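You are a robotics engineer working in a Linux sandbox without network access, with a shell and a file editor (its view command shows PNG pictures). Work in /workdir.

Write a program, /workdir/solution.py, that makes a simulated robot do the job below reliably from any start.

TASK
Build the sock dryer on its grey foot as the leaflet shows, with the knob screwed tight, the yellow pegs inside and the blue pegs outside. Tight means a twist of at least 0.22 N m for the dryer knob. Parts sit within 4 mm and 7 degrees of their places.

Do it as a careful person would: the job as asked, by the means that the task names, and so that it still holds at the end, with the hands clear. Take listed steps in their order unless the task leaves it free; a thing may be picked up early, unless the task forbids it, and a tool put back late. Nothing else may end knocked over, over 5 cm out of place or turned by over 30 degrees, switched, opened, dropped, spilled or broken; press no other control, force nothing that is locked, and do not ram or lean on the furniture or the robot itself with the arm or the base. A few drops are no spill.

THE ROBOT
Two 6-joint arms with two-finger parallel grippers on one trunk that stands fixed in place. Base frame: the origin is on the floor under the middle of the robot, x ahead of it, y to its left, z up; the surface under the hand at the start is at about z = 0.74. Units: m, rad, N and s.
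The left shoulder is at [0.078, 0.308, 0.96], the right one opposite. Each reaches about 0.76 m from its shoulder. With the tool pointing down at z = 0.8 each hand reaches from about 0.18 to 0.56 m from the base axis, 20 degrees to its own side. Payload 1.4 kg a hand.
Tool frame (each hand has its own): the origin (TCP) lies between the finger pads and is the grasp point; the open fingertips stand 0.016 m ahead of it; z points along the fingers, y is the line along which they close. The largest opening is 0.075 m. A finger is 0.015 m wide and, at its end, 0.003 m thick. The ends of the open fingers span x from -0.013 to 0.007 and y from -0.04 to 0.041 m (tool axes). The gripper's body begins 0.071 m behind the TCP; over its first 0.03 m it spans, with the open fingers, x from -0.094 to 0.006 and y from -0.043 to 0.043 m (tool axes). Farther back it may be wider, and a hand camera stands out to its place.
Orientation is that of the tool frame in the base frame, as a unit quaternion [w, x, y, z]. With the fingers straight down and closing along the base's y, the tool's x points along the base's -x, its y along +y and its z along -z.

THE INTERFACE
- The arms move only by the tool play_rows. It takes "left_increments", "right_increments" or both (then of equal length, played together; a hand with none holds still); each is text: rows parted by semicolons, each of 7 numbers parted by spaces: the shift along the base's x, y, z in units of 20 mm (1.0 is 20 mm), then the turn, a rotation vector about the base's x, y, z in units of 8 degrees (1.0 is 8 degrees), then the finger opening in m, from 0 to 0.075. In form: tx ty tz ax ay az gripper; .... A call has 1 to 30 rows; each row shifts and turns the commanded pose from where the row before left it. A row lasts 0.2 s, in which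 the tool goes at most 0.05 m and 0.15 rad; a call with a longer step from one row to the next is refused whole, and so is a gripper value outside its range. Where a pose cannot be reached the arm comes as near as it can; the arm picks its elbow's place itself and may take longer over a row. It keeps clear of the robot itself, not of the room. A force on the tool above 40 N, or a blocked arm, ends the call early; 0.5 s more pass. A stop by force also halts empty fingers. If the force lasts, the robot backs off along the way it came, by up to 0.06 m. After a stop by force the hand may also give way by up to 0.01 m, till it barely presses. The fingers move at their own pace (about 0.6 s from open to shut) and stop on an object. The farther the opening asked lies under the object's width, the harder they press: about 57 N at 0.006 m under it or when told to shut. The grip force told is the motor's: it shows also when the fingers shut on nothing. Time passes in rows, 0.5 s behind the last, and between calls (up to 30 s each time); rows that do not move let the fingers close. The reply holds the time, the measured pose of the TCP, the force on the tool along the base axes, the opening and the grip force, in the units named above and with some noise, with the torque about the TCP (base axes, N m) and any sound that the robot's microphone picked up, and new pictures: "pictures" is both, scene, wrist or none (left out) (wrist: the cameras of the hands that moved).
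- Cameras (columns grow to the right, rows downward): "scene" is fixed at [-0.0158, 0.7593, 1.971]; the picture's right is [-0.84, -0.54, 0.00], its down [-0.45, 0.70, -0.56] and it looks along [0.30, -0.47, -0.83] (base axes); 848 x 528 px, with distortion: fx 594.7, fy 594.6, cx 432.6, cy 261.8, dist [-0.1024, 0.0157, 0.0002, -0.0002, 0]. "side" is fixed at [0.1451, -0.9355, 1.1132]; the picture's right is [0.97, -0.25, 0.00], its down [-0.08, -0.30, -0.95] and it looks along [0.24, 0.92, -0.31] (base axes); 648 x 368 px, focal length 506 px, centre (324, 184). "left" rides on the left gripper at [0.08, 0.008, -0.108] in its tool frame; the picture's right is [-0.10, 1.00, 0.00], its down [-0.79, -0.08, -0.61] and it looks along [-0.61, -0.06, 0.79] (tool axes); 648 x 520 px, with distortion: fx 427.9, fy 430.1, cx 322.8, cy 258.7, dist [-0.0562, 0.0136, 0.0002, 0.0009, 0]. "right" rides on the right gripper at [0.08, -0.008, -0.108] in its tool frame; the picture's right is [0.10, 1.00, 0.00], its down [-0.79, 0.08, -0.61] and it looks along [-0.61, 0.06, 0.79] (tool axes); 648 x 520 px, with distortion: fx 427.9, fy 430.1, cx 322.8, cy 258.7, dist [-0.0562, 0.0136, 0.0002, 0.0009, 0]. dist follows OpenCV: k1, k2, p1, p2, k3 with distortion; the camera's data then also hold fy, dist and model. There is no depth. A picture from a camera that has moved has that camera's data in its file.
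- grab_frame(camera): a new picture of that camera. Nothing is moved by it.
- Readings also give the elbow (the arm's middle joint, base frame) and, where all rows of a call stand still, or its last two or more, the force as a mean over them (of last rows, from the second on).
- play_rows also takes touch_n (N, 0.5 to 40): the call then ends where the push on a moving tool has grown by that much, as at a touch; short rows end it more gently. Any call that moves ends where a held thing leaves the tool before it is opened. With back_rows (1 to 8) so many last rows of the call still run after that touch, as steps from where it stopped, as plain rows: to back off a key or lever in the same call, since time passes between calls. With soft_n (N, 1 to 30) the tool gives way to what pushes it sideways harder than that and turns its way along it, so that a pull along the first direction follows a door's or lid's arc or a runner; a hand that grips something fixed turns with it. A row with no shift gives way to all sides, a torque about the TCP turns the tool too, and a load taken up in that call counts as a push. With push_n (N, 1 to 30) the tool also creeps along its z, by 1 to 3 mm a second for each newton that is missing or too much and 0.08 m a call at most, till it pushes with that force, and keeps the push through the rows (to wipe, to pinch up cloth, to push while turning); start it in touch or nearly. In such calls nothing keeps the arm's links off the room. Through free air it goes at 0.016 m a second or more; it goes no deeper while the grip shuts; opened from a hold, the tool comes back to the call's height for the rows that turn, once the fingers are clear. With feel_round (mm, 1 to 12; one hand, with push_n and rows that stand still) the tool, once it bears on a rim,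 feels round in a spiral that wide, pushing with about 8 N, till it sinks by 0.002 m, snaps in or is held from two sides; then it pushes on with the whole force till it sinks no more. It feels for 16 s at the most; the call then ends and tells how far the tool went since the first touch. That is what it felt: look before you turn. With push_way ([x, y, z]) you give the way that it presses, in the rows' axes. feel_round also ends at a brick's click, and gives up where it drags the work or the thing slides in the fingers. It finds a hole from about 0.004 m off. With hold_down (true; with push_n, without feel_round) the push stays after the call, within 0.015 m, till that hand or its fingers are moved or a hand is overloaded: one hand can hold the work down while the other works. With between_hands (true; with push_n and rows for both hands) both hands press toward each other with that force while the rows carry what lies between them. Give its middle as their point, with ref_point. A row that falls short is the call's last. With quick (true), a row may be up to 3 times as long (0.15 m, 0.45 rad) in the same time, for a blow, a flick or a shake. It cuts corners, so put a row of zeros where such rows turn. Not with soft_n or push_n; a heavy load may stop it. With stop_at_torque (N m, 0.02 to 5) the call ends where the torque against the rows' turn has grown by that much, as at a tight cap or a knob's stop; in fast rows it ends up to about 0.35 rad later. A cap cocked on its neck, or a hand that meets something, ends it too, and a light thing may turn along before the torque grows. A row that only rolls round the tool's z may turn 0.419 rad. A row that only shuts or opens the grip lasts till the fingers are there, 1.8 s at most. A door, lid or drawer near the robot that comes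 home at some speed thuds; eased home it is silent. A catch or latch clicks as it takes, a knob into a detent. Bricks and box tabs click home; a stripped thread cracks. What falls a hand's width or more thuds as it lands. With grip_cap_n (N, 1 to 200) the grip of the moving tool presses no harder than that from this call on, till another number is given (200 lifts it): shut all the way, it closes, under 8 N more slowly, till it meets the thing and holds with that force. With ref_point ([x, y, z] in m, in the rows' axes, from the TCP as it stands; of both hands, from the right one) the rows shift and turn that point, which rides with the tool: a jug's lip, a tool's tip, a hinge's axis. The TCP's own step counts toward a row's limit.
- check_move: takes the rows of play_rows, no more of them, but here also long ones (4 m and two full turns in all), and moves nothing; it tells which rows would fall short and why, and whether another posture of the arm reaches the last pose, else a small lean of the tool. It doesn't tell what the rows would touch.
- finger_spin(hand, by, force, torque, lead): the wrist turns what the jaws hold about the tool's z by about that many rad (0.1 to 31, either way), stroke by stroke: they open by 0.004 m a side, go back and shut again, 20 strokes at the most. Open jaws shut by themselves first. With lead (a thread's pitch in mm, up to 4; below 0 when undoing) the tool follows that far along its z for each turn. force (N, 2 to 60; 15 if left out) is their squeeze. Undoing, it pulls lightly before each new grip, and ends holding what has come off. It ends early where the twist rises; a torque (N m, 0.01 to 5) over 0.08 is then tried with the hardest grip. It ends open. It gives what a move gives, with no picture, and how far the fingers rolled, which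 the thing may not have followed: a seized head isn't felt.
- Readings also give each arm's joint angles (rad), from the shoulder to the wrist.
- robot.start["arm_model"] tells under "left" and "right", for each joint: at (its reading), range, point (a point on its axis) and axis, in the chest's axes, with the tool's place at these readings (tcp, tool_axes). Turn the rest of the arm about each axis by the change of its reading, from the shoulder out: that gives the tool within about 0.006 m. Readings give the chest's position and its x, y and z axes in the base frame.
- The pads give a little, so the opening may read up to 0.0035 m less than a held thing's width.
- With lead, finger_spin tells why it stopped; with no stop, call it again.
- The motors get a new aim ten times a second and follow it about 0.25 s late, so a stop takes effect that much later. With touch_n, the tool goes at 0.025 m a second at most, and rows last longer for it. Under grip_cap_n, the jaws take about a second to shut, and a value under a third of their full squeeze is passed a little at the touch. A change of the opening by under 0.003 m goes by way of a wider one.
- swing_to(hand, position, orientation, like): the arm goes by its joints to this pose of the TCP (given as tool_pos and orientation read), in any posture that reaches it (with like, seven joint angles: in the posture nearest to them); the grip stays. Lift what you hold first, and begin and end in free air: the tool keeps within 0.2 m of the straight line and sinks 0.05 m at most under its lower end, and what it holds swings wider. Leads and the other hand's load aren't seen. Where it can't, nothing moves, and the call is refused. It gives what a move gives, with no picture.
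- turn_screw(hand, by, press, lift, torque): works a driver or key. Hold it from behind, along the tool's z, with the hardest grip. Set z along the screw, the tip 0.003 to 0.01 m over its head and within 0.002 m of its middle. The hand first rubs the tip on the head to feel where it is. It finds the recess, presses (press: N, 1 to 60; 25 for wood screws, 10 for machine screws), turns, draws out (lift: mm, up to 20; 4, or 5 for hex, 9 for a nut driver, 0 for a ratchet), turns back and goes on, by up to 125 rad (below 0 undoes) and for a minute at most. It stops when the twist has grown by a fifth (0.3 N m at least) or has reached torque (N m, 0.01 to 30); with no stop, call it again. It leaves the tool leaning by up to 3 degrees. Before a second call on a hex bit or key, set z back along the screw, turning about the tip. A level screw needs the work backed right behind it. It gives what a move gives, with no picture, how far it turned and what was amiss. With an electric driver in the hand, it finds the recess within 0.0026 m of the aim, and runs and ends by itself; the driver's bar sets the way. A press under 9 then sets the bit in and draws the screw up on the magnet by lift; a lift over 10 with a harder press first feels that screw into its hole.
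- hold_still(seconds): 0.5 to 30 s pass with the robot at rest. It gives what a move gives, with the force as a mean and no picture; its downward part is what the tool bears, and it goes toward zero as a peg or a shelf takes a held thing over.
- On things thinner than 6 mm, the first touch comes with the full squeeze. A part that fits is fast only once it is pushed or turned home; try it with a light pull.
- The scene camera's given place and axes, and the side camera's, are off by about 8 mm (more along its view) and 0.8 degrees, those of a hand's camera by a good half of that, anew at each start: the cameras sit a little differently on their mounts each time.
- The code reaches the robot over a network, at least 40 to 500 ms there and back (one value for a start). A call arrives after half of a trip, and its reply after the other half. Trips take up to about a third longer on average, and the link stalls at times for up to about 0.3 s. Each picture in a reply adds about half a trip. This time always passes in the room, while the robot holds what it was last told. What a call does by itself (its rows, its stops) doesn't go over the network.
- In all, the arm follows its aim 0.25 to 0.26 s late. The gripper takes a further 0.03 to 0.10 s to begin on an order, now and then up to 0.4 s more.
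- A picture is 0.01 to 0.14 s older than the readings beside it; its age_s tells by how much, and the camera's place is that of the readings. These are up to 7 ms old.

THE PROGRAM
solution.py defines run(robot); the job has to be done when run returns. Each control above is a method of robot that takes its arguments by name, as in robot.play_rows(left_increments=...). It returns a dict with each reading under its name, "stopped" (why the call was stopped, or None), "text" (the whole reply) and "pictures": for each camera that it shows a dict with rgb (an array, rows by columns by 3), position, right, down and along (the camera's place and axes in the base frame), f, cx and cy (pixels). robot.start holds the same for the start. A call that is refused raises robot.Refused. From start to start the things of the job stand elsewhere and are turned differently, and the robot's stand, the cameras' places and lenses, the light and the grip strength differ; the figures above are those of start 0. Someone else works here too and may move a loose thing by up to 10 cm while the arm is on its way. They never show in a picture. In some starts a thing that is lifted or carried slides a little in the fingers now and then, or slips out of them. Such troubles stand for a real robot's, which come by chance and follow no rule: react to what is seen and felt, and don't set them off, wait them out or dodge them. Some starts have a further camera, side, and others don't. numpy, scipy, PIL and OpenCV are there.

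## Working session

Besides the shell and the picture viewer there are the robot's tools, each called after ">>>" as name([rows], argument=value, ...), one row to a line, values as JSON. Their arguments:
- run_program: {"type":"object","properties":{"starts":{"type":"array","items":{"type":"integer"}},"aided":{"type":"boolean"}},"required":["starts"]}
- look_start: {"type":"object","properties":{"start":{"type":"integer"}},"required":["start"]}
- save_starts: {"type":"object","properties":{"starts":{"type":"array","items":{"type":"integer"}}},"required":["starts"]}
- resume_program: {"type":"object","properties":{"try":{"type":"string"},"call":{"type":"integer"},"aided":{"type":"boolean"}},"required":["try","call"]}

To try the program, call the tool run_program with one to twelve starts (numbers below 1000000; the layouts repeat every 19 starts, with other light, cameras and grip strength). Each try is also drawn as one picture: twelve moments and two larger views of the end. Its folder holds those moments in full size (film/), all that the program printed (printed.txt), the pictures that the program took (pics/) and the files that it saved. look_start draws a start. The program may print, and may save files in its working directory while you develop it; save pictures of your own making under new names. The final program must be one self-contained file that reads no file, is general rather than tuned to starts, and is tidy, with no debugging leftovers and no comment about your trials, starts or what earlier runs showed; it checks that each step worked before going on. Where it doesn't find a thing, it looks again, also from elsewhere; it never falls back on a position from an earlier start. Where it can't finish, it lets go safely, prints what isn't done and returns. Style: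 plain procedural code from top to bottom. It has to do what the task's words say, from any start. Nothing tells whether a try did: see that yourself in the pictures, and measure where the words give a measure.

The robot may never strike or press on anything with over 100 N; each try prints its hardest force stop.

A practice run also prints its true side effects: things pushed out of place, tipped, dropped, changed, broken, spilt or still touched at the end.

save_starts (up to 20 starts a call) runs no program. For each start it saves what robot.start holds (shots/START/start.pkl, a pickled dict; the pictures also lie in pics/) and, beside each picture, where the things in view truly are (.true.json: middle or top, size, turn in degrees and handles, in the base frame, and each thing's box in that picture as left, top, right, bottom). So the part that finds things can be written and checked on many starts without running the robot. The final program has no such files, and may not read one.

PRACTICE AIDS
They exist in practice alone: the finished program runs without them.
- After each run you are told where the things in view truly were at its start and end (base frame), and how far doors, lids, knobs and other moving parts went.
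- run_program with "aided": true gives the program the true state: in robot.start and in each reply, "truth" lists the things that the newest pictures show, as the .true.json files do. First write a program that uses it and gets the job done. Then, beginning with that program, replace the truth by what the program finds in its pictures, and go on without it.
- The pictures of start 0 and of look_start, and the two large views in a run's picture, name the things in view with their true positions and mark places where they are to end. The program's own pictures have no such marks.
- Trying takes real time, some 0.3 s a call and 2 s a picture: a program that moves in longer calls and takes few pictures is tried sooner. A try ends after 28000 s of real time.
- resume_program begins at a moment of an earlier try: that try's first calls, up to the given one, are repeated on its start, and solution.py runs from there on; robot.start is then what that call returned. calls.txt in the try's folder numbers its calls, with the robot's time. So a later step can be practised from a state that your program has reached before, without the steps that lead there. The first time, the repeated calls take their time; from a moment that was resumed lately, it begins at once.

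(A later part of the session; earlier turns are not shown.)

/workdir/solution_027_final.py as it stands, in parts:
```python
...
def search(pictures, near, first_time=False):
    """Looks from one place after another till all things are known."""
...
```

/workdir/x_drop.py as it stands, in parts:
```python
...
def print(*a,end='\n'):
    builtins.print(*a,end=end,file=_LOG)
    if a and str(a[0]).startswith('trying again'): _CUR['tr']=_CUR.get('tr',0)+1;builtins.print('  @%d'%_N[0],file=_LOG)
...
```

View /workdir/v/a.png

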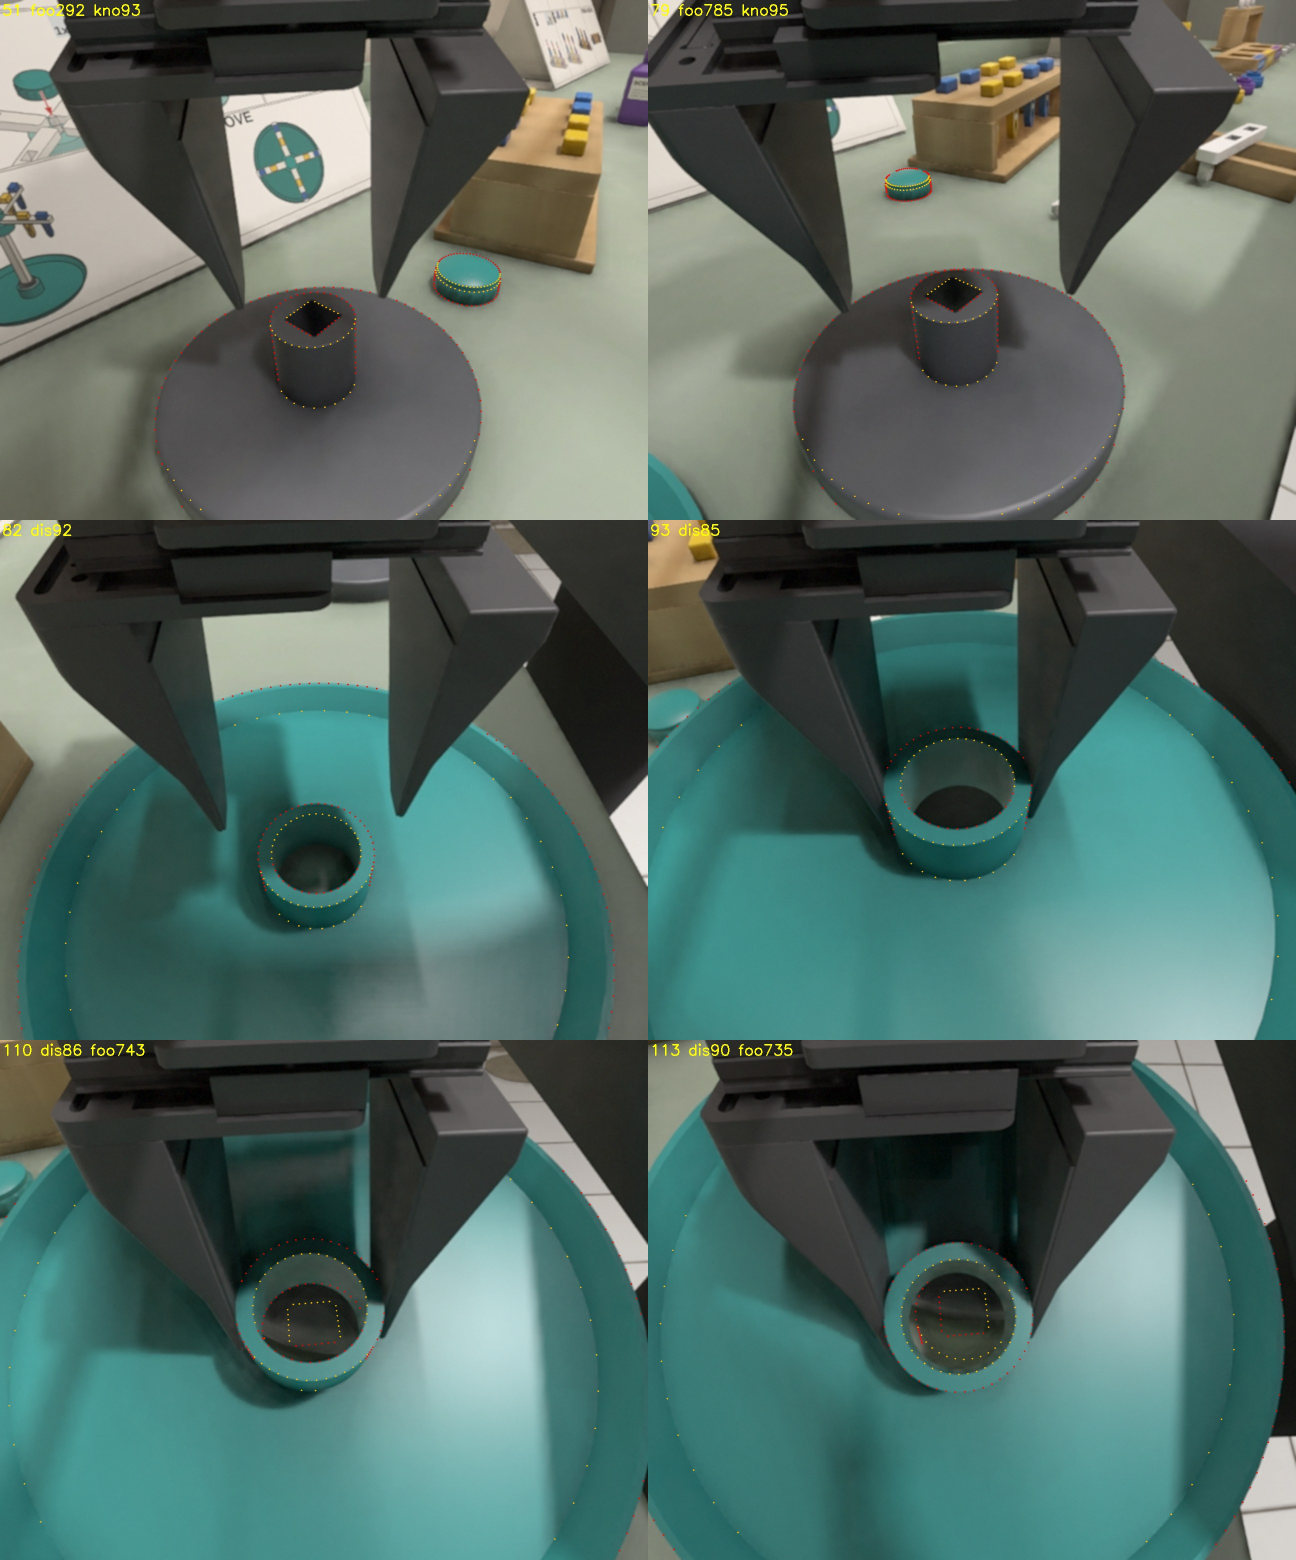

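```bash
cd /workdir; cat du.py | head -80
```

```text
[ctx4] first full run of pipeline begins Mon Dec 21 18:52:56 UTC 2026
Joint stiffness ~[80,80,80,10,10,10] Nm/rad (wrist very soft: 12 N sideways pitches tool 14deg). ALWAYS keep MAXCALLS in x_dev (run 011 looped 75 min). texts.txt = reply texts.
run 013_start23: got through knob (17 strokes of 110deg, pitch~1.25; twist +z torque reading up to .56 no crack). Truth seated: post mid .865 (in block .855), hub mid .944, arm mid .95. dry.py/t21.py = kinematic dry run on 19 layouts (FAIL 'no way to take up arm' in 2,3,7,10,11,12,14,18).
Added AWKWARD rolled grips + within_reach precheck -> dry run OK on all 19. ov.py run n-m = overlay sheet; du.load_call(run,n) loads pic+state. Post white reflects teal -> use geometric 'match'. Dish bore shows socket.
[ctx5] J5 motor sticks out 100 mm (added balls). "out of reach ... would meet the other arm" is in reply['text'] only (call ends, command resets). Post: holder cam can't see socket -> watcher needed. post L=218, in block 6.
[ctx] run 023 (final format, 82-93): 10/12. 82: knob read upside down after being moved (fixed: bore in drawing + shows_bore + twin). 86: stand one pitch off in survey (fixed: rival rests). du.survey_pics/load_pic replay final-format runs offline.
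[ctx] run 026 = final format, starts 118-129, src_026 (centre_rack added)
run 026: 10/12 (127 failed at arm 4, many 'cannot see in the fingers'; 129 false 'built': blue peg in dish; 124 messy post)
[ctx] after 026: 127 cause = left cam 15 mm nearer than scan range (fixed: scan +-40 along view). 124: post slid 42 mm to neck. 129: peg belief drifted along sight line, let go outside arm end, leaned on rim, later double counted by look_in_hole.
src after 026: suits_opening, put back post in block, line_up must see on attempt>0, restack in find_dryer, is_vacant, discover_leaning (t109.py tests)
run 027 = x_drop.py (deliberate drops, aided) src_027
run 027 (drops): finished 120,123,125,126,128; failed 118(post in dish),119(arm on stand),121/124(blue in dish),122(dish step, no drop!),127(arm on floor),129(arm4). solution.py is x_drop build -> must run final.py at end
from core import *
STAND_PEGS=['yellow','yellow','blue','blue','blue','blue','yellow','yellow']
import core,pickle,os,time
np.set_printoptions(precision=2,suppress=True,linewidth=200)
if os.path.exists('/workdir/v/a.png'): os.remove('/workdir/v/a.png')
def rows(*R,out='v/a.png'):
    R=[np.hstack([np.pad(x,((0,max(y.shape[0] for y in r)-x.shape[0]),(0,0),(0,0))) for x in r]) for r in R];W=max(r.shape[1] for r in R)
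    cv2.imwrite(out,np.vstack([np.pad(x,((0,0),(0,W-x.shape[1]),(0,0))) for x in R]))
def draw(p,items,sc=1,crop=None,text=''):
    im=cv2.resize((255*(p['rgb'][...,::-1]/255.)**0.75).astype(np.uint8),None,fx=sc,fy=sc,interpolation=cv2.INTER_CUBIC if sc>=1 else cv2.INTER_AREA);U=[]
    for m,T,cov in items:
        i,X,uv,nn,cr=outline(p,m,T,cov);U+=list(uv)
        for u,c in zip(uv,cr): cv2.circle(im,tuple((((u+.5)*sc-.5)*16).astype(int)),12,(0,200,255) if c else (0,0,255),-1,cv2.LINE_AA,4)
    if crop:
        c=((np.min(U,0)+np.max(U,0))/2*sc).astype(int) if U else np.array(im.shape[1::-1])//2
        im=np.pad(im,((crop[1],)*2,(crop[0],)*2,(0,0)))[c[1]:c[1]+2*crop[1],c[0]:c[0]+2*crop[0]]
    im=im[::-1,::-1].copy();cv2.putText(im,text,(4,14),0,.5,(0,255,255),1);return im
class Fake: pass
def load_survey(s,run='009'):
    log=pickle.load(open(f'runs/{run}_start{s}/log.pkl','rb'));r=Fake();r.start=log[0];set_up(r)
    P=[take_picture(h,p) for r in log for h,p in r['pictures'].items() if h in SIDE]
    for p in P: p['other_tool']=shift([0,0,3])
    for h in SIDE:
        Ph=[p for p in P if p['hand']==h];learn_table_colour(h,Ph);learn_mount(h,Ph[:4])
    for p in P: place_camera(p)
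    return P,log[0]['truth']
def truth_poses(t):
    """candidate poses for a truth entry"""
    n=t['name'].split();k=n[-1] if n[-1]!='peg' else n[0];B=shift(t['centre'])@turn(2,t['yaw']*DEG)
    mid=dict(foot=.026,dish=.013,post=.107,hub=.011,knob=.009,yellow=-.02,blue=-.02)
    if k!='arm': return k,[B@shift(-UP*mid[k])]
    o=shift([-.0475,0,.005])
    if t['tilt']>60: return k,[B@turn(0,s*np.pi/2)@o for s in(1,-1)]
    return k,[B@turn(1,t['tilt']*DEG)@o]
STARTS=(19,23,24,26,28,30,33,36)
def restore(D):
    P,H,A=D;HANDS.update(H);PARTS.clear();PARTS.update(A);return P
def fitdims(fn,par,free,views,spans=(8,6,4,3,3,2,2,2),sd=3.):
    """views: list of dict(pic,T,doubt,cov); each view has own pose with prior about T"""
    par=dict(par);p0=dict(par)
    for v in views: v['x']=np.zeros(6)
    for span in spans:
        m=fn(**par);ms=[fn(**dict(par,**{k:par[k]+1e-3})) for k in free];H=np.eye(len(free))/sd**2;g=-np.array([par[k]-p0[k] for k in free])/sd**2;keep=[];res=[]
        for v in views:
            A=v.get('axes',shift(carry(v['T'],m['middle'])));pose=lambda x:A@delta(x)@inv(A)@v['T'];p=v['pic'];T=pose(v['x']);v['fit']=T
            r,X,uv,nn,cr=outline(p,m,T,v['cov'])
            if len(r)<12: continue
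            off,tr,ins=nearest_edges(p,uv,nn,m['edges'][r,14].astype(int),cr,span);w=.5*tr*np.where(cr,.35,1)*(.4+.6*ins)/(1+(off/(.35*span))**2);res+=list(np.abs(off))
            Jp=np.array([((project(p,carry(inv(p['T'])@pose(v['x']+e),X))-uv)*nn).sum(1)/1e-6 for e in np.eye(6)*1e-6]).T;Jd=np.zeros((len(r),len(free)))
            for j,mj in enumerate(ms):
                r2,X2,uv2,_,_=outline(p,mj,T,v['cov']);_,a,b=np.intersect1d(r,r2,return_indices=True);Jd[a,j]=np.clip(((uv2[b]-uv[a])*nn[a]).sum(1)/1e-3,-9,9)
            pr=np.diag(np.array(v['doubt'])**-2.);Hp=np.linalg.inv(Jp.T@(Jp*w[:,None])+pr);gp=Jp.T@(w*off)-pr@v['x'];B=Jp.T@(Jd*w[:,None])
            H+=Jd.T@(Jd*w[:,None])-B.T@Hp@B;g+=Jd.T@(w*off)-B.T@Hp@gp;keep.append((v,Hp,gp,B))
        d=np.linalg.solve(H,g)
        for j,k in enumerate(free): par[k]+=d[j]
        for v,Hp,gp,B in keep: v['x']=v['x']+Hp@(gp-B@d)
    print({k:round(float(v),2) for k,v in par.items()},'sd',np.sqrt(np.diag(np.linalg.inv(H))),'res %.2f'%np.median(res),len(keep))
    return par

def compare(truth):
    out=[]
    for t in truth:
        if 'peg' in t['name']: continue
        k,Ts=truth_poses(t);C=[(norm(error_about(middle_of(p),p['T'],T)[:3]),n,T) for n,p in PARTS.items() if p['kind']==k for T in Ts]
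        if not C: out.append(k+':MISSING');continue
        C=[(d+.02*norm(twist(inv(T)@PARTS[n]['T'])[3:])*(k=='arm'),d,n,T) for d,n,T in C];_,d,n,T=min(C,key=lambda c:c[0]);r=twist(inv(T)@PARTS[n]['T'])[3:]
        a=norm(r) if k=='arm' else 0 if k=='dish' else abs(wrap(heading(PARTS[n]['T'])-heading(T),np.pi/2))
        out.append('%s:%.0f/%.0f%s'%(n,d*1000,a/DEG,'!!' if d>.013 or a>5*DEG else ''))
    return ' '.join(out)
import json
def layout(s):
    r=Fake();r.start=pickle.load(open(f'shots/{s}/start.pkl','rb'));set_up(r);seen={}
    for f in('scene','side','left','right'):
        f=f'shots/{s}/pics/000_{f}.true.json'
        if os.path.exists(f):
            for t in json.load(open(f))['things']: seen[tuple(t['centre'])]=t
    pegs=[t for t in seen.values() if 'peg' in t['name']];c=np.mean([t['centre'] for t in pegs],0);n=0
    assert len(pegs)==8,(s,len(pegs))
    S=shift([c[0],c[1],TABLE])@turn(2,pegs[0]['yaw']*DEG);add_part('stand','stand',S)
    for k,(col,T) in enumerate(zip(STAND_PEGS,STAND_PLACES)): add_part(col+str(k),col,S@T,on='stand')
```

```bash
cd /workdir && ls runs/027_start122 | grep -v -E '^(f|o)[0-9]{4}' ; grep -h -E "again (foot|post|hub)" runs/0[12]*/log.txt | awk '{print}' | python3 -c "
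import sys,re
for l in sys.stdin:
    m=re.search(r'again (\w+) (\d+) \[(.*)\]',l)
    if m:
        v=[float(x) for x in m.group(3).split()]
        if (v[0]**2+v[1]**2)**.5>15: print(l.strip()[-100:])
"; for d in runs/02[1-6]*; do f=$d/printed.txt; [ -f $f ] && echo "$(basename $d): $(grep -h 'trying again' $f | sed 's/.*trying again: //' | grep -E 'where it was|otherwise than thought' | head -3 | tr '\n' ';')"; done | cut -c1-170 | grep -v ': $'
```

```text
calls.txt
cp15.pkl
cp79.pkl
film
film.png
log.txt
pics
printed.txt
solution.py
texts.txt
023_start82: the knob is not where it was;the foot is not where it was;
023_start83: the arm2 is not where it was;
023_start84: the arm3 lies otherwise than thought;
023_start86: the foot is not where it was;the stand is not where it was;the yellow7 lies otherwise than thought;
023_start87: the arm3 is not where it was;
023_start88: the hub is not where it was;
023_start89: the place of the post is not where it was;the hub is not where it was;
023_start90: the arm1 is not where it was;
026_start121: the dish is not where it was;
026_start124: the place of the post is not where it was;the post is not where it was;the post lies otherwise than thought;
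026_start125: the arm3 is not where it was;
026_start126: the arm2 lies otherwise than thought;
026_start127: the dish is not where it was;the place of the arm2 is not where it was;the place of the arm2 is not where it was;
026_start128: the arm1 is not where it was;
```

```bash
cd /workdir && cat x_dev.py; cat x_drop.py; cat src/40_room.py
```

```text
import pickle,time,os,traceback,builtins
STOP=None
MAXCALLS=1400
VERBOSE=False
np.set_printoptions(precision=1,suppress=True,linewidth=200)
_TXT=open('texts.txt','w',buffering=1);_LOG=open('log.txt','w',buffering=1);_N=[0];_P=[0];_CUR={}
def print(*a,end='\n'):
    builtins.print(*a,end=end,file=_LOG)
    if a and str(a[0]).startswith('trying again'): _CUR['tr']=_CUR.get('tr',0)+1;builtins.print('  @%d'%_N[0],file=_LOG)
def say(*a): builtins.print(*a);print(*a)
class _Robot:
    def __init__(s,r): s.r=r;s.start=r.start;s.Refused=r.Refused
    def __getattr__(s,k):
        def f(**kw):
            _N[0]+=1;_CUR['n']=_CUR.get('n',0)+1
            if _CUR['n']>MAXCALLS: raise SystemExit('too many calls')
            r=getattr(s.r,k)(**kw)
            builtins.print(_N[0],k,{a:(b.count(';')+1 if 'incr' in a else b) for a,b in kw.items()},r.get('text','')[:1500].replace('\n',' | '),file=_TXT)
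            if 'out of reach' in r.get('text',''): print('  [%d %s]'%(_N[0],r['text'].split('out of reach')[1].split('\n')[0][36:]))
            if r.get('stopped'): print('  [%d stopped: %s]'%(_N[0],r['stopped']))
            for key in r:
                if 'sound' in key and r[key]: print('  [%d %s]'%(_N[0],r[key]))
            if r.get('truth'): _CUR['truth']=r['truth']
            return r
        return f
def _overlay():
    p=_CUR.pop('pic',None)
    if p is None: return
    pickle.dump(dict(pic={a:b for a,b in p.items() if a not in('layers','drawn','rgb','fits','snap')},fits=p.pop('fits',{}),snap=p.pop('snap',None)),open('f%04d.pkl'%p['n'],'wb'))
    im=cv2.resize((255*(p['rgb'][...,::-1]/255.)**0.75).astype(np.uint8),None,fx=2,fy=2,interpolation=cv2.INTER_CUBIC);t=''
    for key,(uv,cr,sc) in p.pop('drawn',{}).items():
        t+=' %s%d'%(key,sc*100)
        for u,c in zip(uv,cr): cv2.circle(im,tuple((((u+.5)*2-.5)*16).astype(int)),16,(0,200,255) if c else (0,0,255),-1,cv2.LINE_AA,4)
    im=im[::-1,::-1].copy();cv2.putText(im,'%d'%p['n']+t,(4,30),0,1,(0,255,255),2);cv2.imwrite('o%04d.jpg'%p['n'],im,[1,88])
_take=take_picture;_fit=fit;_OPEN=[]
def take_picture(hand,pic=None):
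    while len(_OPEN)>1: _CUR['pic']=_OPEN.pop(0);_overlay()
    p=_take(hand,pic);p['n']=_N[0];_OPEN.append(p);_P[0]+=1
    p['snap']=({h:{a:b for a,b in v.items() if a not in('lens','prior')} for h,v in HANDS.items()},{n:dict(v,model=None,failed=0) for n,v in PARTS.items()})
    return p
def fit(pic,model,guess,axes,doubt,covers,start=None,spans=(6,4,3,2,2)):
    f=_fit(pic,model,guess,axes,doubt,covers,start,spans)
    if f['count'] and any(pic is p for p in _OPEN):
        key=next((k for k,m in list(MODELS.items())+list(HEADS.items()) if np.array_equal(m['blocks'],model['blocks'])),'f')[:3]+('' if len(model['blocks'])!=2 or model['colour']!=PLAIN else '%d'%(carry(guess,model['middle'])[:2].sum()*25%10))
        _,_,uv,_,cr=outline(pic,model,f['T'],covers);old=pic.setdefault('fits',{}).get(key)
        if old is None or f['evidence']>old['evidence']:
            pic.setdefault('drawn',{})[key]=(uv,cr,f['match']);pic['fits'][key]=dict(T=f['T'],guess=guess,axes=axes,doubt=doubt,cov=covers,match=f['match'],score=f['score'],count=f['count'],evidence=f['evidence'],n=len(model['edges']))
    return f
def checkpoint(k):
    S={a:b for a,b in STATE.items() if a not in('robot','aligned','reply')};H={h:dict(v,lens={a:b for a,b in v['lens'].items() if a not in('layers','drawn','fits','snap')}) for h,v in HANDS.items()}
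    pickle.dump((k,_N[0],S,H,{n:dict(p,model=None) for n,p in PARTS.items()}),open('cp%d.pkl'%_N[0],'wb'));print('== step',k,'call',_N[0],'pics',_P[0],'cpu %.0f'%time.process_time())
_open=open_steps
def open_steps():
    s=_open();k=s[0][0] if s else 'end'
    if k!=_CUR.get('step') and 'lens' in HANDS['left']: _CUR['step']=k;checkpoint(k)
    if k==STOP: raise SystemExit('stop')
    return s
_run=run
def run(robot):
    try: _run(_Robot(robot))
    except BaseException as e:
        print(traceback.format_exc());say('ended:',repr(e)[:200])
    say('step',_CUR.get('step'),'calls',_N[0],'cpu %.0f'%time.process_time(),'troubles',_CUR.get('tr',0))
    while _OPEN: _CUR['pic']=_OPEN.pop(0);_overlay()
import pickle,time,os,traceback,builtins
STOP=None
MAXCALLS=1400
VERBOSE=False
np.set_printoptions(precision=1,suppress=True,linewidth=200)
_TXT=open('texts.txt','w',buffering=1);_LOG=open('log.txt','w',buffering=1);_N=[0];_P=[0];_CUR={}
def print(*a,end='\n'):
    builtins.print(*a,end=end,file=_LOG)
    if a and str(a[0]).startswith('trying again'): _CUR['tr']=_CUR.get('tr',0)+1;builtins.print('  @%d'%_N[0],file=_LOG)
def say(*a): builtins.print(*a);print(*a)
class _Robot:
    def __init__(s,r): s.r=r;s.start=r.start;s.Refused=r.Refused
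    def __getattr__(s,k):
        def f(**kw):
            _N[0]+=1;_CUR['n']=_CUR.get('n',0)+1
            if _CUR['n']>MAXCALLS: raise SystemExit('too many calls')
            r=getattr(s.r,k)(**kw)
            builtins.print(_N[0],k,{a:(b.count(';')+1 if 'incr' in a else b) for a,b in kw.items()},r.get('text','')[:1500].replace('\n',' | '),file=_TXT)
            if 'out of reach' in r.get('text',''): print('  [%d %s]'%(_N[0],r['text'].split('out of reach')[1].split('\n')[0][36:]))
            if r.get('stopped'): print('  [%d stopped: %s]'%(_N[0],r['stopped']))
            for key in r:
                if 'sound' in key and r[key]: print('  [%d %s]'%(_N[0],r[key]))
            if r.get('truth'): _CUR['truth']=r['truth']
            return r
        return f
def _overlay():
    p=_CUR.pop('pic',None)
    if p is None: return
    pickle.dump(dict(pic={a:b for a,b in p.items() if a not in('layers','drawn','rgb','fits','snap')},fits=p.pop('fits',{}),snap=p.pop('snap',None)),open('f%04d.pkl'%p['n'],'wb'))
    im=cv2.resize((255*(p['rgb'][...,::-1]/255.)**0.75).astype(np.uint8),None,fx=2,fy=2,interpolation=cv2.INTER_CUBIC);t=''
    for key,(uv,cr,sc) in p.pop('drawn',{}).items():
        t+=' %s%d'%(key,sc*100)
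        for u,c in zip(uv,cr): cv2.circle(im,tuple((((u+.5)*2-.5)*16).astype(int)),16,(0,200,255) if c else (0,0,255),-1,cv2.LINE_AA,4)
    im=im[::-1,::-1].copy();cv2.putText(im,'%d'%p['n']+t,(4,30),0,1,(0,255,255),2);cv2.imwrite('o%04d.jpg'%p['n'],im,[1,88])
_take=take_picture;_fit=fit;_OPEN=[]
def take_picture(hand,pic=None):
    while len(_OPEN)>1: _CUR['pic']=_OPEN.pop(0);_overlay()
    p=_take(hand,pic);p['n']=_N[0];_OPEN.append(p);_P[0]+=1
    p['snap']=({h:{a:b for a,b in v.items() if a not in('lens','prior')} for h,v in HANDS.items()},{n:dict(v,model=None,failed=0) for n,v in PARTS.items()})
    return p
def fit(pic,model,guess,axes,doubt,covers,start=None,spans=(6,4,3,2,2)):
    f=_fit(pic,model,guess,axes,doubt,covers,start,spans)
    if f['count'] and any(pic is p for p in _OPEN):
        key=next((k for k,m in list(MODELS.items())+list(HEADS.items()) if np.array_equal(m['blocks'],model['blocks'])),'f')[:3]+('' if len(model['blocks'])!=2 or model['colour']!=PLAIN else '%d'%(carry(guess,model['middle'])[:2].sum()*25%10))
        _,_,uv,_,cr=outline(pic,model,f['T'],covers);old=pic.setdefault('fits',{}).get(key)
        if old is None or f['evidence']>old['evidence']:
            pic.setdefault('drawn',{})[key]=(uv,cr,f['match']);pic['fits'][key]=dict(T=f['T'],guess=guess,axes=axes,doubt=doubt,cov=covers,match=f['match'],score=f['score'],count=f['count'],evidence=f['evidence'],n=len(model['edges']))
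    return f
def checkpoint(k):
    S={a:b for a,b in STATE.items() if a not in('robot','aligned','reply')};H={h:dict(v,lens={a:b for a,b in v['lens'].items() if a not in('layers','drawn','fits','snap')}) for h,v in HANDS.items()}
    pickle.dump((k,_N[0],S,H,{n:dict(p,model=None) for n,p in PARTS.items()}),open('cp%d.pkl'%_N[0],'wb'));print('== step',k,'call',_N[0],'pics',_P[0],'cpu %.0f'%time.process_time())
_open=open_steps
def open_steps():
    s=_open();k=s[0][0] if s else 'end'
    if k!=_CUR.get('step') and 'lens' in HANDS['left']: _CUR['step']=k;checkpoint(k)
    if k==STOP: raise SystemExit('stop')
    return s
_run=run
def run(robot):
    try: _run(_Robot(robot))
    except BaseException as e:
        print(traceback.format_exc());say('ended:',repr(e)[:200])
    say('step',_CUR.get('step'),'calls',_N[0],'cpu %.0f'%time.process_time(),'troubles',_CUR.get('tr',0))
    while _OPEN: _CUR['pic']=_OPEN.pop(0);_overlay()
MAXCALLS=2000
_send=send;_DROP={}
def send(poses,**options):
    if not _DROP:
        r=np.random.default_rng(int(STATE['robot'].start['pictures']['left']['rgb'].sum())+SEED)
        _DROP.update(r=r,todo={('post','hub','knob')[r.integers(3)]:0,'arm':int(r.integers(4)),('yellow','blue')[r.integers(2)]:int(r.integers(4))})
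    for hand,P in poses.items():
        H=HANDS[hand]
        if H['holds'] and len(P)>=8 and not H['place'] and STATE.get('room_made') and H['opening']==0 and not HANDS[OTHER[hand]]['holds'] and norm((P[-1]-P[0])[:2,3])>.07:
            k=PARTS[H['holds']]['kind']
            if _DROP['todo'].get(k,99)<=len(fitted(k)):
                del _DROP['todo'][k];n=max(2,int(len(P)*_DROP['r'].uniform(.2,1)))
                _send({h:p[:n] for h,p in poses.items()},**options)
                print('DROP',H['holds'],(middle_of(PARTS[H['holds']])*1e3).round(),'@',_N[0]);checkpoint('drop')
                fingers(hand,H['width']+.012);send({hand:[H['sent']]*2});fingers(hand,0)
                return 'dropped'
    return _send(poses,**options)
SEED=0


# ---------------------------------------------------------------- keeping clear of things
# The hand and what it holds are balls (x, y, z, radius); all else is blocks.

FINGER_ROWS = [(14.5, -5.5, 5, 1.5), (9, -10.5, 4.3, 2), (2, -15, 3.7, 2.6), (-6, -22, 3, 3.3), (-15, -29, 2, 4.5),
               (-26, -38, 0, 6.8), (-39, -52, -3, 9.5), (-54, -74, -6, 12.5)]
FINGER_BALLS = [(x, s * r, z, r) for s in (1, -1) for z, a, b, r in FINGER_ROWS for x in np.linspace(a, b, 4)]
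BODY_BALLS = [(x, y, -75, 15) for x in (-74, -54, -34, -14) for y in (-36, -12, 12, 36)]
BODY_BALLS += [(x, y, z, 6) for x in (-88, 0) for y in (-38, 38) for z in (-76, -96)]
BODY_BALLS += [(-44, 0, -112, 48), (-44, 0, -165, 46), (82, 0, -118, 24), (48, 0, -118, 18), (17, 0, -113, 20)]
HAND_BALLS = np.array(FINGER_BALLS + BODY_BALLS) * MM
FINGER_SIDES = np.r_[np.sign(HAND_BALLS[:len(FINGER_BALLS), 1]), np.zeros(len(BODY_BALLS))]
FOREARM_BALLS = np.outer(np.linspace(0, 1, 6), [-0.06, 0, 0.245])
MOTOR_BALLS = np.array([(-0.072, 0, 0.078), (-0.068, 0, 0.04), (-0.035, 0, 0.035)])
ABOVE_GRIPPER = slice(len(HAND_BALLS) - 5, None)
# the table, the wall, the robot's plate, column and shoulders, and the neighbours' things to the left and right
ROOM = np.array([(500, 0, 600, 1500, 500, 740), (1040, 0, 200, 1500, 500, 1800), np.add(PLATE, (0, 0, 9, 0, -5, 0)),
                 (0, 0, 60, 0, 800, 1800),
                 (60, 300, 55, 0, 800, 1000), (60, -300, 55, 0, 800, 1000), (500, 950, 600, 300, 500, 800),
                 (500, -910, 600, 300, 500, 840)]) * MM
HOME = {hand: pointing([0.24, 0.46 * s, 0.97], 35 * DEG * s, 0) for hand, s in SIDE.items()}
JOINT_REACH = np.array([0.45, 0.45, 0.4, 0.3, 0.22, 0.12])
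DRAWN_IN = np.array([0, -0.15, 1.5, 1.0, 1.57, 0])   # joint angles that hold the hand high


def stuffing(model):
    """Balls that fill a model."""
    if 'balls' not in model:
        balls = []
        for x, y, hx, hy, z0, z1 in model['blocks']:
            half = np.array([hx, hy if hy > 0 else hx, (z1 - z0) / 2])
            r = min(half.min(), 0.008)
            pitch = max(1.5 * r, 0.17 * min(half[:2]))
            grid = np.stack(np.meshgrid(*[np.linspace(r - h, h - r, int(np.ceil(2 * (h - r) / pitch - 0.2)) + 1)
                                          for h in half]), -1).reshape(-1, 3)
            if hy <= 0:
                out = norm(grid[:, :2])
                grid = (grid * np.c_[np.tile(np.minimum(1, (hx - r) / (out + 1e-9))[:, None], 2),
                                     np.ones(len(out))])[out >= -hy]
            balls.append(np.c_[grid + [x, y, (z0 + z1) / 2], np.full(len(grid), r)])
        model['balls'] = np.vstack(balls)
    return model['balls']


def gripper_balls(T, opening):
    """Centres and radii of the gripper's balls at the tool poses T."""
    spread = np.multiply.outer(np.asarray(opening) / 2, FINGER_SIDES)[..., None] * [0, 1, 0]
    return carry(T, HAND_BALLS[:, :3] + spread), HAND_BALLS[:, 3]


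def load_balls(name, T):
    balls = stuffing(PARTS[name]['model'])
    return carry(T, balls[:, :3]), balls[:, 3]


def together(*sets):
    return np.concatenate([s[0] for s in sets], -2), np.concatenate([s[1] for s in sets])


def arm_balls(hand, q, T, opening):
    _, fore, wrist, _ = links(hand, q)
    return together(gripper_balls(T, opening), (carry(fore, FOREARM_BALLS), np.full(len(FOREARM_BALLS), 0.05)),
                    (carry(wrist, MOTOR_BALLS), np.full(len(MOTOR_BALLS), 0.037)))


def present_balls(hand, q):
    """The arm at the joint angles q, with its present opening and load."""
    H, T = HANDS[hand], tool_at(hand, q)
    balls = arm_balls(hand, q, T, H['width'])
    return together(balls, load_balls(H['holds'], T @ H['grasp'])) if H['holds'] else balls


def block_distance(blocks, points):
    best = np.full(points.shape[:-1], 9.0)
    for x, y, hx, hy, z0, z1 in blocks:
        dx, dy, c = points[..., 0] - x, points[..., 1] - y, np.abs(points[..., 2] - (z0 + z1) / 2) - (z1 - z0) / 2
        if hy > 0:
            a, b = np.abs(dx) - hx, np.abs(dy) - hy
        else:
            a = np.hypot(dx, dy) - hx
            b = -hy - hx - a if hy < 0 else a * 0 - 1
        outside = np.sqrt(np.maximum(a, 0) ** 2 + np.maximum(b, 0) ** 2 + np.maximum(c, 0) ** 2)
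        best = np.minimum(best, outside + np.minimum(np.maximum(np.maximum(a, b), c), 0))
    return best


def gap_to(balls, model, T):
    """For each pose, the gap between the balls and a thing; gaps over 5 cm all count the same."""
    centres, radii = balls
    gaps = np.full(centres.shape[:-1], 0.05)
    near = ((centres - carry(T, model['middle'])) ** 2).sum(-1) < (model['size'] + 0.05 + radii) ** 2
    if near.any():
        distances = block_distance(model['blocks'], carry(inv(T), centres[near]))
        gaps[near] = distances - np.broadcast_to(radii, near.shape)[near]
    return np.minimum(gaps.min(-1), 0.05)


def gap_between(balls, others):
    """The same for two sets of balls."""
    (a, ra), (b, rb) = balls, others
    square = (a * a).sum(-1)[..., :, None] + (b * b).sum(-1)[..., None, :] - 2 * a @ np.swapaxes(b, -1, -2)
    return np.minimum((np.sqrt(np.maximum(square, 0)) - ra[:, None] - rb).min((-1, -2)), 0.05)


def clearance(balls, ignore=(), room=ROOM):
    gaps = [gap_to(balls, part['model'], part['T']) for name, part in PARTS.items()
            if name not in ignore and part['state'] != 'held']
    return np.min(gaps + [(block_distance(room, balls[0]) - balls[1]).min(-1, initial=0.05)], 0)


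def gap_to_other_hand(hand, balls):
    """The robot wants more room between its own arms than the balls say."""
    return gap_between(balls, present_balls(OTHER[hand], HANDS[OTHER[hand]]['q'])) - 0.004


def travel_gap(hand, q):
    balls = present_balls(hand, q)
    return np.minimum(clearance(balls), gap_to_other_hand(hand, balls))


def route(hand, goal, margin):
    """Corners of a free joint path to the goal, or None. Two trees of free ways grow from its ends till they meet."""
    ends = np.array([HANDS[hand]['q'], goal])
    end_gaps, end_places = travel_gap(hand, ends), tool_at(hand, ends)[:, :3, 3]

    def free_part(a, b):
        """The points from a toward b that can be reached, and whether b is among them."""
        way = np.linspace(a, b, int(np.abs((b - a) * JOINT_REACH).sum() / 0.014) + 3)
        for first in range(1, len(way), 16):
            q = way[first:first + 16]
            away = norm(tool_at(hand, q)[:, None, :3, 3] - end_places)
            free = travel_gap(hand, q) >= np.minimum(margin, (end_gaps - 0.0015 + 8 * margin * away).min(1))
            if not free.all():
                return way[:first + free.argmin()], False
        return way, True

    def grow(tree, target):
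        nearest = min(tree, key=lambda way: norm((way[-1] - target) * JOINT_REACH))
        points, arrived = free_part(nearest[-1], target)
        branches = [[*nearest, q] for q in (points[::-6] if arrived else points[-2:0:-6])]
        tree += branches
        return branches[0] if branches else None, arrived

    if free_part(*ends)[1]:
        return list(ends)
    random, trees = STATE['random'], [[[q]] for q in ends]
    targets = ends[0] + np.clip(random.uniform(-0.3, 1.3, (500, 1)), 0, 1) * (ends[1] - ends[0])
    targets += random.uniform(0, 1, (500, 1)) * (DRAWN_IN - targets) * [0, 1, 1, 0.5, 0.5, 0]
    targets += random.normal(size=(500, 6)) * [0.3, 0.3, 0.3, 0.35, 0.25, 0.3] * np.linspace(0.6, 2, 500)[:, None]
    for k, target in enumerate(targets[slack(targets) > 0.04]):
        out, _ = grow(trees[k % 2], target)
        back, met = grow(trees[1 - k % 2], out[-1]) if out else (None, False)
        if met:
            way = out + back[-2::-1]
            return cut_corners(way[::-1] if k % 2 else way, lambda a, b: free_part(a, b)[1])
    return None


def cut_corners(way, is_free):
    for _ in range(2):
        points = [q for a, b in zip(way, way[1:]) for q in np.linspace(b, a, 4, endpoint=False)[::-1]]
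        way, first = [way[0]], 0
        while first < len(points):
            first = next((k for k in range(len(points) - 1, first, -1) if is_free(way[-1], points[k])), first) + 1
            way.append(points[first - 1])
        way.reverse()
    return way


def travel(hand, T, may_park=True):
    """Takes the tool to the pose T by a free way; an idle hand that is in the way is parked first."""
    goal, other = joints_for(hand, T), OTHER[hand]
    if slack(goal) < 0:
        raise Trouble('out of reach')
    may_park = may_park and not HANDS[other]['holds'] and not parked(other)
    corners = None
    if not may_park or gap_to_other_hand(hand, present_balls(hand, goal)) > 0.012:
        corners = route(hand, goal, 0.022)
    if corners is None and may_park:
        park(other)
    if corners is None and travel_gap(hand, goal) < -0.007:
        raise Trouble('no room at the goal')
    for margin in (0.022, 0.012, 0.005):
        corners = corners or route(hand, goal, margin)
    if corners is None:
        raise Trouble('no free way')
    legs = [paced(hand, leg, 0.026 if HANDS[hand]['holds'] else 0.036) for leg in zip(corners, corners[1:])]
    stopped = follow({hand: np.vstack([np.vstack([leg, leg[-1]]) for leg in legs])})
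    if stopped:
        raise Trouble('stopped on the way: %s' % stopped)


def make_way(hand, path):
    """Parks the other hand if it is idle and the path leads toward it."""
    gaps = gap_to_other_hand(hand, present_balls(hand, np.array(path)))
    if gaps.min() < min(0.02, gaps[0] - 0.001) and not HANDS[OTHER[hand]]['holds']:
        park(OTHER[hand])


def parked(hand):
    return norm(tool(hand)[:3, 3] - HOME[hand][:3, 3]) < 0.03


def park(hand):
    if not parked(hand):
        travel(hand, HOME[hand], may_park=False)
```

```bash
cd /workdir && sed -n 80,160p du.py | cut -c1-260; cat runs/023_start89/printed.txt | cut -c1-200
```

```text
    for k,(col,T) in enumerate(zip(STAND_PEGS,STAND_PLACES)): add_part(col+str(k),col,S@T,on='stand')
    for t in seen.values():
        if 'peg' in t['name']: continue
        k,Ts=truth_poses(t);name=k+str(n)*(k=='arm');n+=k=='arm';add_part(name,k,Ts[(s+n)%len(Ts)])
        if k=='post': add_part('block','block',Ts[0]@inv(POST_IN_BLOCK));PARTS['post']['on']='block'
    for h in SIDE: take_reading(h,joints(h,HOME[h]))
def seat_now(name,goal):
    on,seat=places_for(PARTS[name]['kind'])[goal];PARTS[name].update(T=PARTS[on]['T']@seat,on=on,state='fitted')
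import glob,re
from PIL import Image
def load_cp(run,n):
    d=glob.glob('/workdir/runs/'+run+'*')[0];c=max(k for k in (int(os.path.basename(f)[2:-4]) for f in glob.glob(d+'/cp*.pkl')) if k<=n)
    k,_,S,H,A=pickle.load(open(f'{d}/cp{c}.pkl','rb'));STATE.update(S);HANDS.update(H);PARTS.clear();PARTS.update({n:dict(p,model=MODELS[p['kind']]) for n,p in A.items()});return d
def load_call(run,n,cp=True):
    d=load_cp(run,n) if cp else glob.glob('/workdir/runs/'+run+'*')[0];L={int(l.split()[0]):l for l in open(d+'/texts.txt')}
    l=L[max(k for k in L if k<=n and 'tool_pos' in L[k])];r={}
    for f in l.split(' | '):
        m=re.search(r'((left|right)_[a-z_ ]+): (.*)',f)
        if m:
            try: r[m[1]]=eval(m[3])
            except: pass
    take_reply(r);h=re.search("'camera': '(\\w+)'",L[n])[1];off=min(L)-1
    G=[k for k in L if 'grab_frame' in L[k]];f=sorted(glob.glob(f'{d}/pics/*.png'),key=lambda f:int(os.path.basename(f).split('_')[0]))[G.index(n)-len(G)];p=json.load(open(f[:-3]+'json'));p['rgb']=np.array(Image.open(f))[...,:3]
    return take_picture(h,p)
def load_shot(run,n,restore=True):
    """picture n of a run with the state at that time, and its best fits"""
    d=glob.glob('/workdir/runs/'+run+'*')[0];D=pickle.load(open(f'{d}/f{n:04d}.pkl','rb'))
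    if restore:
        load_cp(run,max(n,15));H,A=D['snap']
        for h in SIDE: HANDS[h].update(H[h])
        PARTS.clear();PARTS.update({k:dict(p,model=MODELS[p['kind']]) for k,p in A.items()})
    G=[int(l.split()[0]) for l in open(d+'/texts.txt') if ' grab_frame ' in l[:20]]
    f=sorted(glob.glob(f'{d}/pics/*.png'),key=lambda f:int(os.path.basename(f).split('_')[0]))[G.index(n)-len(G)]
    return dict(D['pic'],rgb=np.array(Image.open(f))[...,:3]),D['fits']
def load_pic(d,n,width=None):
    f=glob.glob(f'{d}/pics/{n:03d}_[lr]*.png') if isinstance(n,int) else [f'{d}/pics/{n}.png'];f=f[0];h='left' if 'left' in os.path.basename(f) else 'right'
    p=json.load(open(f[:-3]+'json'));p['rgb']=np.array(Image.open(f))[...,:3]
    HANDS[h]['width']=OPEN if width is None else width
    p=take_picture(h,p);p['other_tool']=shift([0,0,3]);return p
def survey_pics(run):
    d=glob.glob('/workdir/runs/'+run+'*')[0];r=Fake();r.start=pickle.load(open('shots/0/start.pkl','rb'));set_up(r)
    N=sorted((int(os.path.basename(f).split('_')[0]),os.path.basename(f)[:-4]) for f in glob.glob(d+'/pics/*_[lr]*.png'))[:12]
    P=[load_pic(d,n) for _,n in N]
    for a,b in zip(P[::2],P[1::2]): a['other_tool'],b['other_tool']=b['tool'],a['tool']
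    for h in SIDE:
        Ph=[p for p in P if p['hand']==h];learn_table_colour(h,Ph);learn_mount(h,Ph[:4]);HANDS[h]['lens']=Ph[0]
    for p in P: place_camera(p)
    return d,P
trying again: the place of the post is not where it was
trying again: the hub is not where it was
trying again: the arm3 sits otherwise in the fingers than thought
trying again: the arm3 sits otherwise in the fingers than thought
trying again: the arm3 sits otherwise in the fingers than thought
trying again: the arm3 sits otherwise in the fingers than thought
The sock dryer is built.
```

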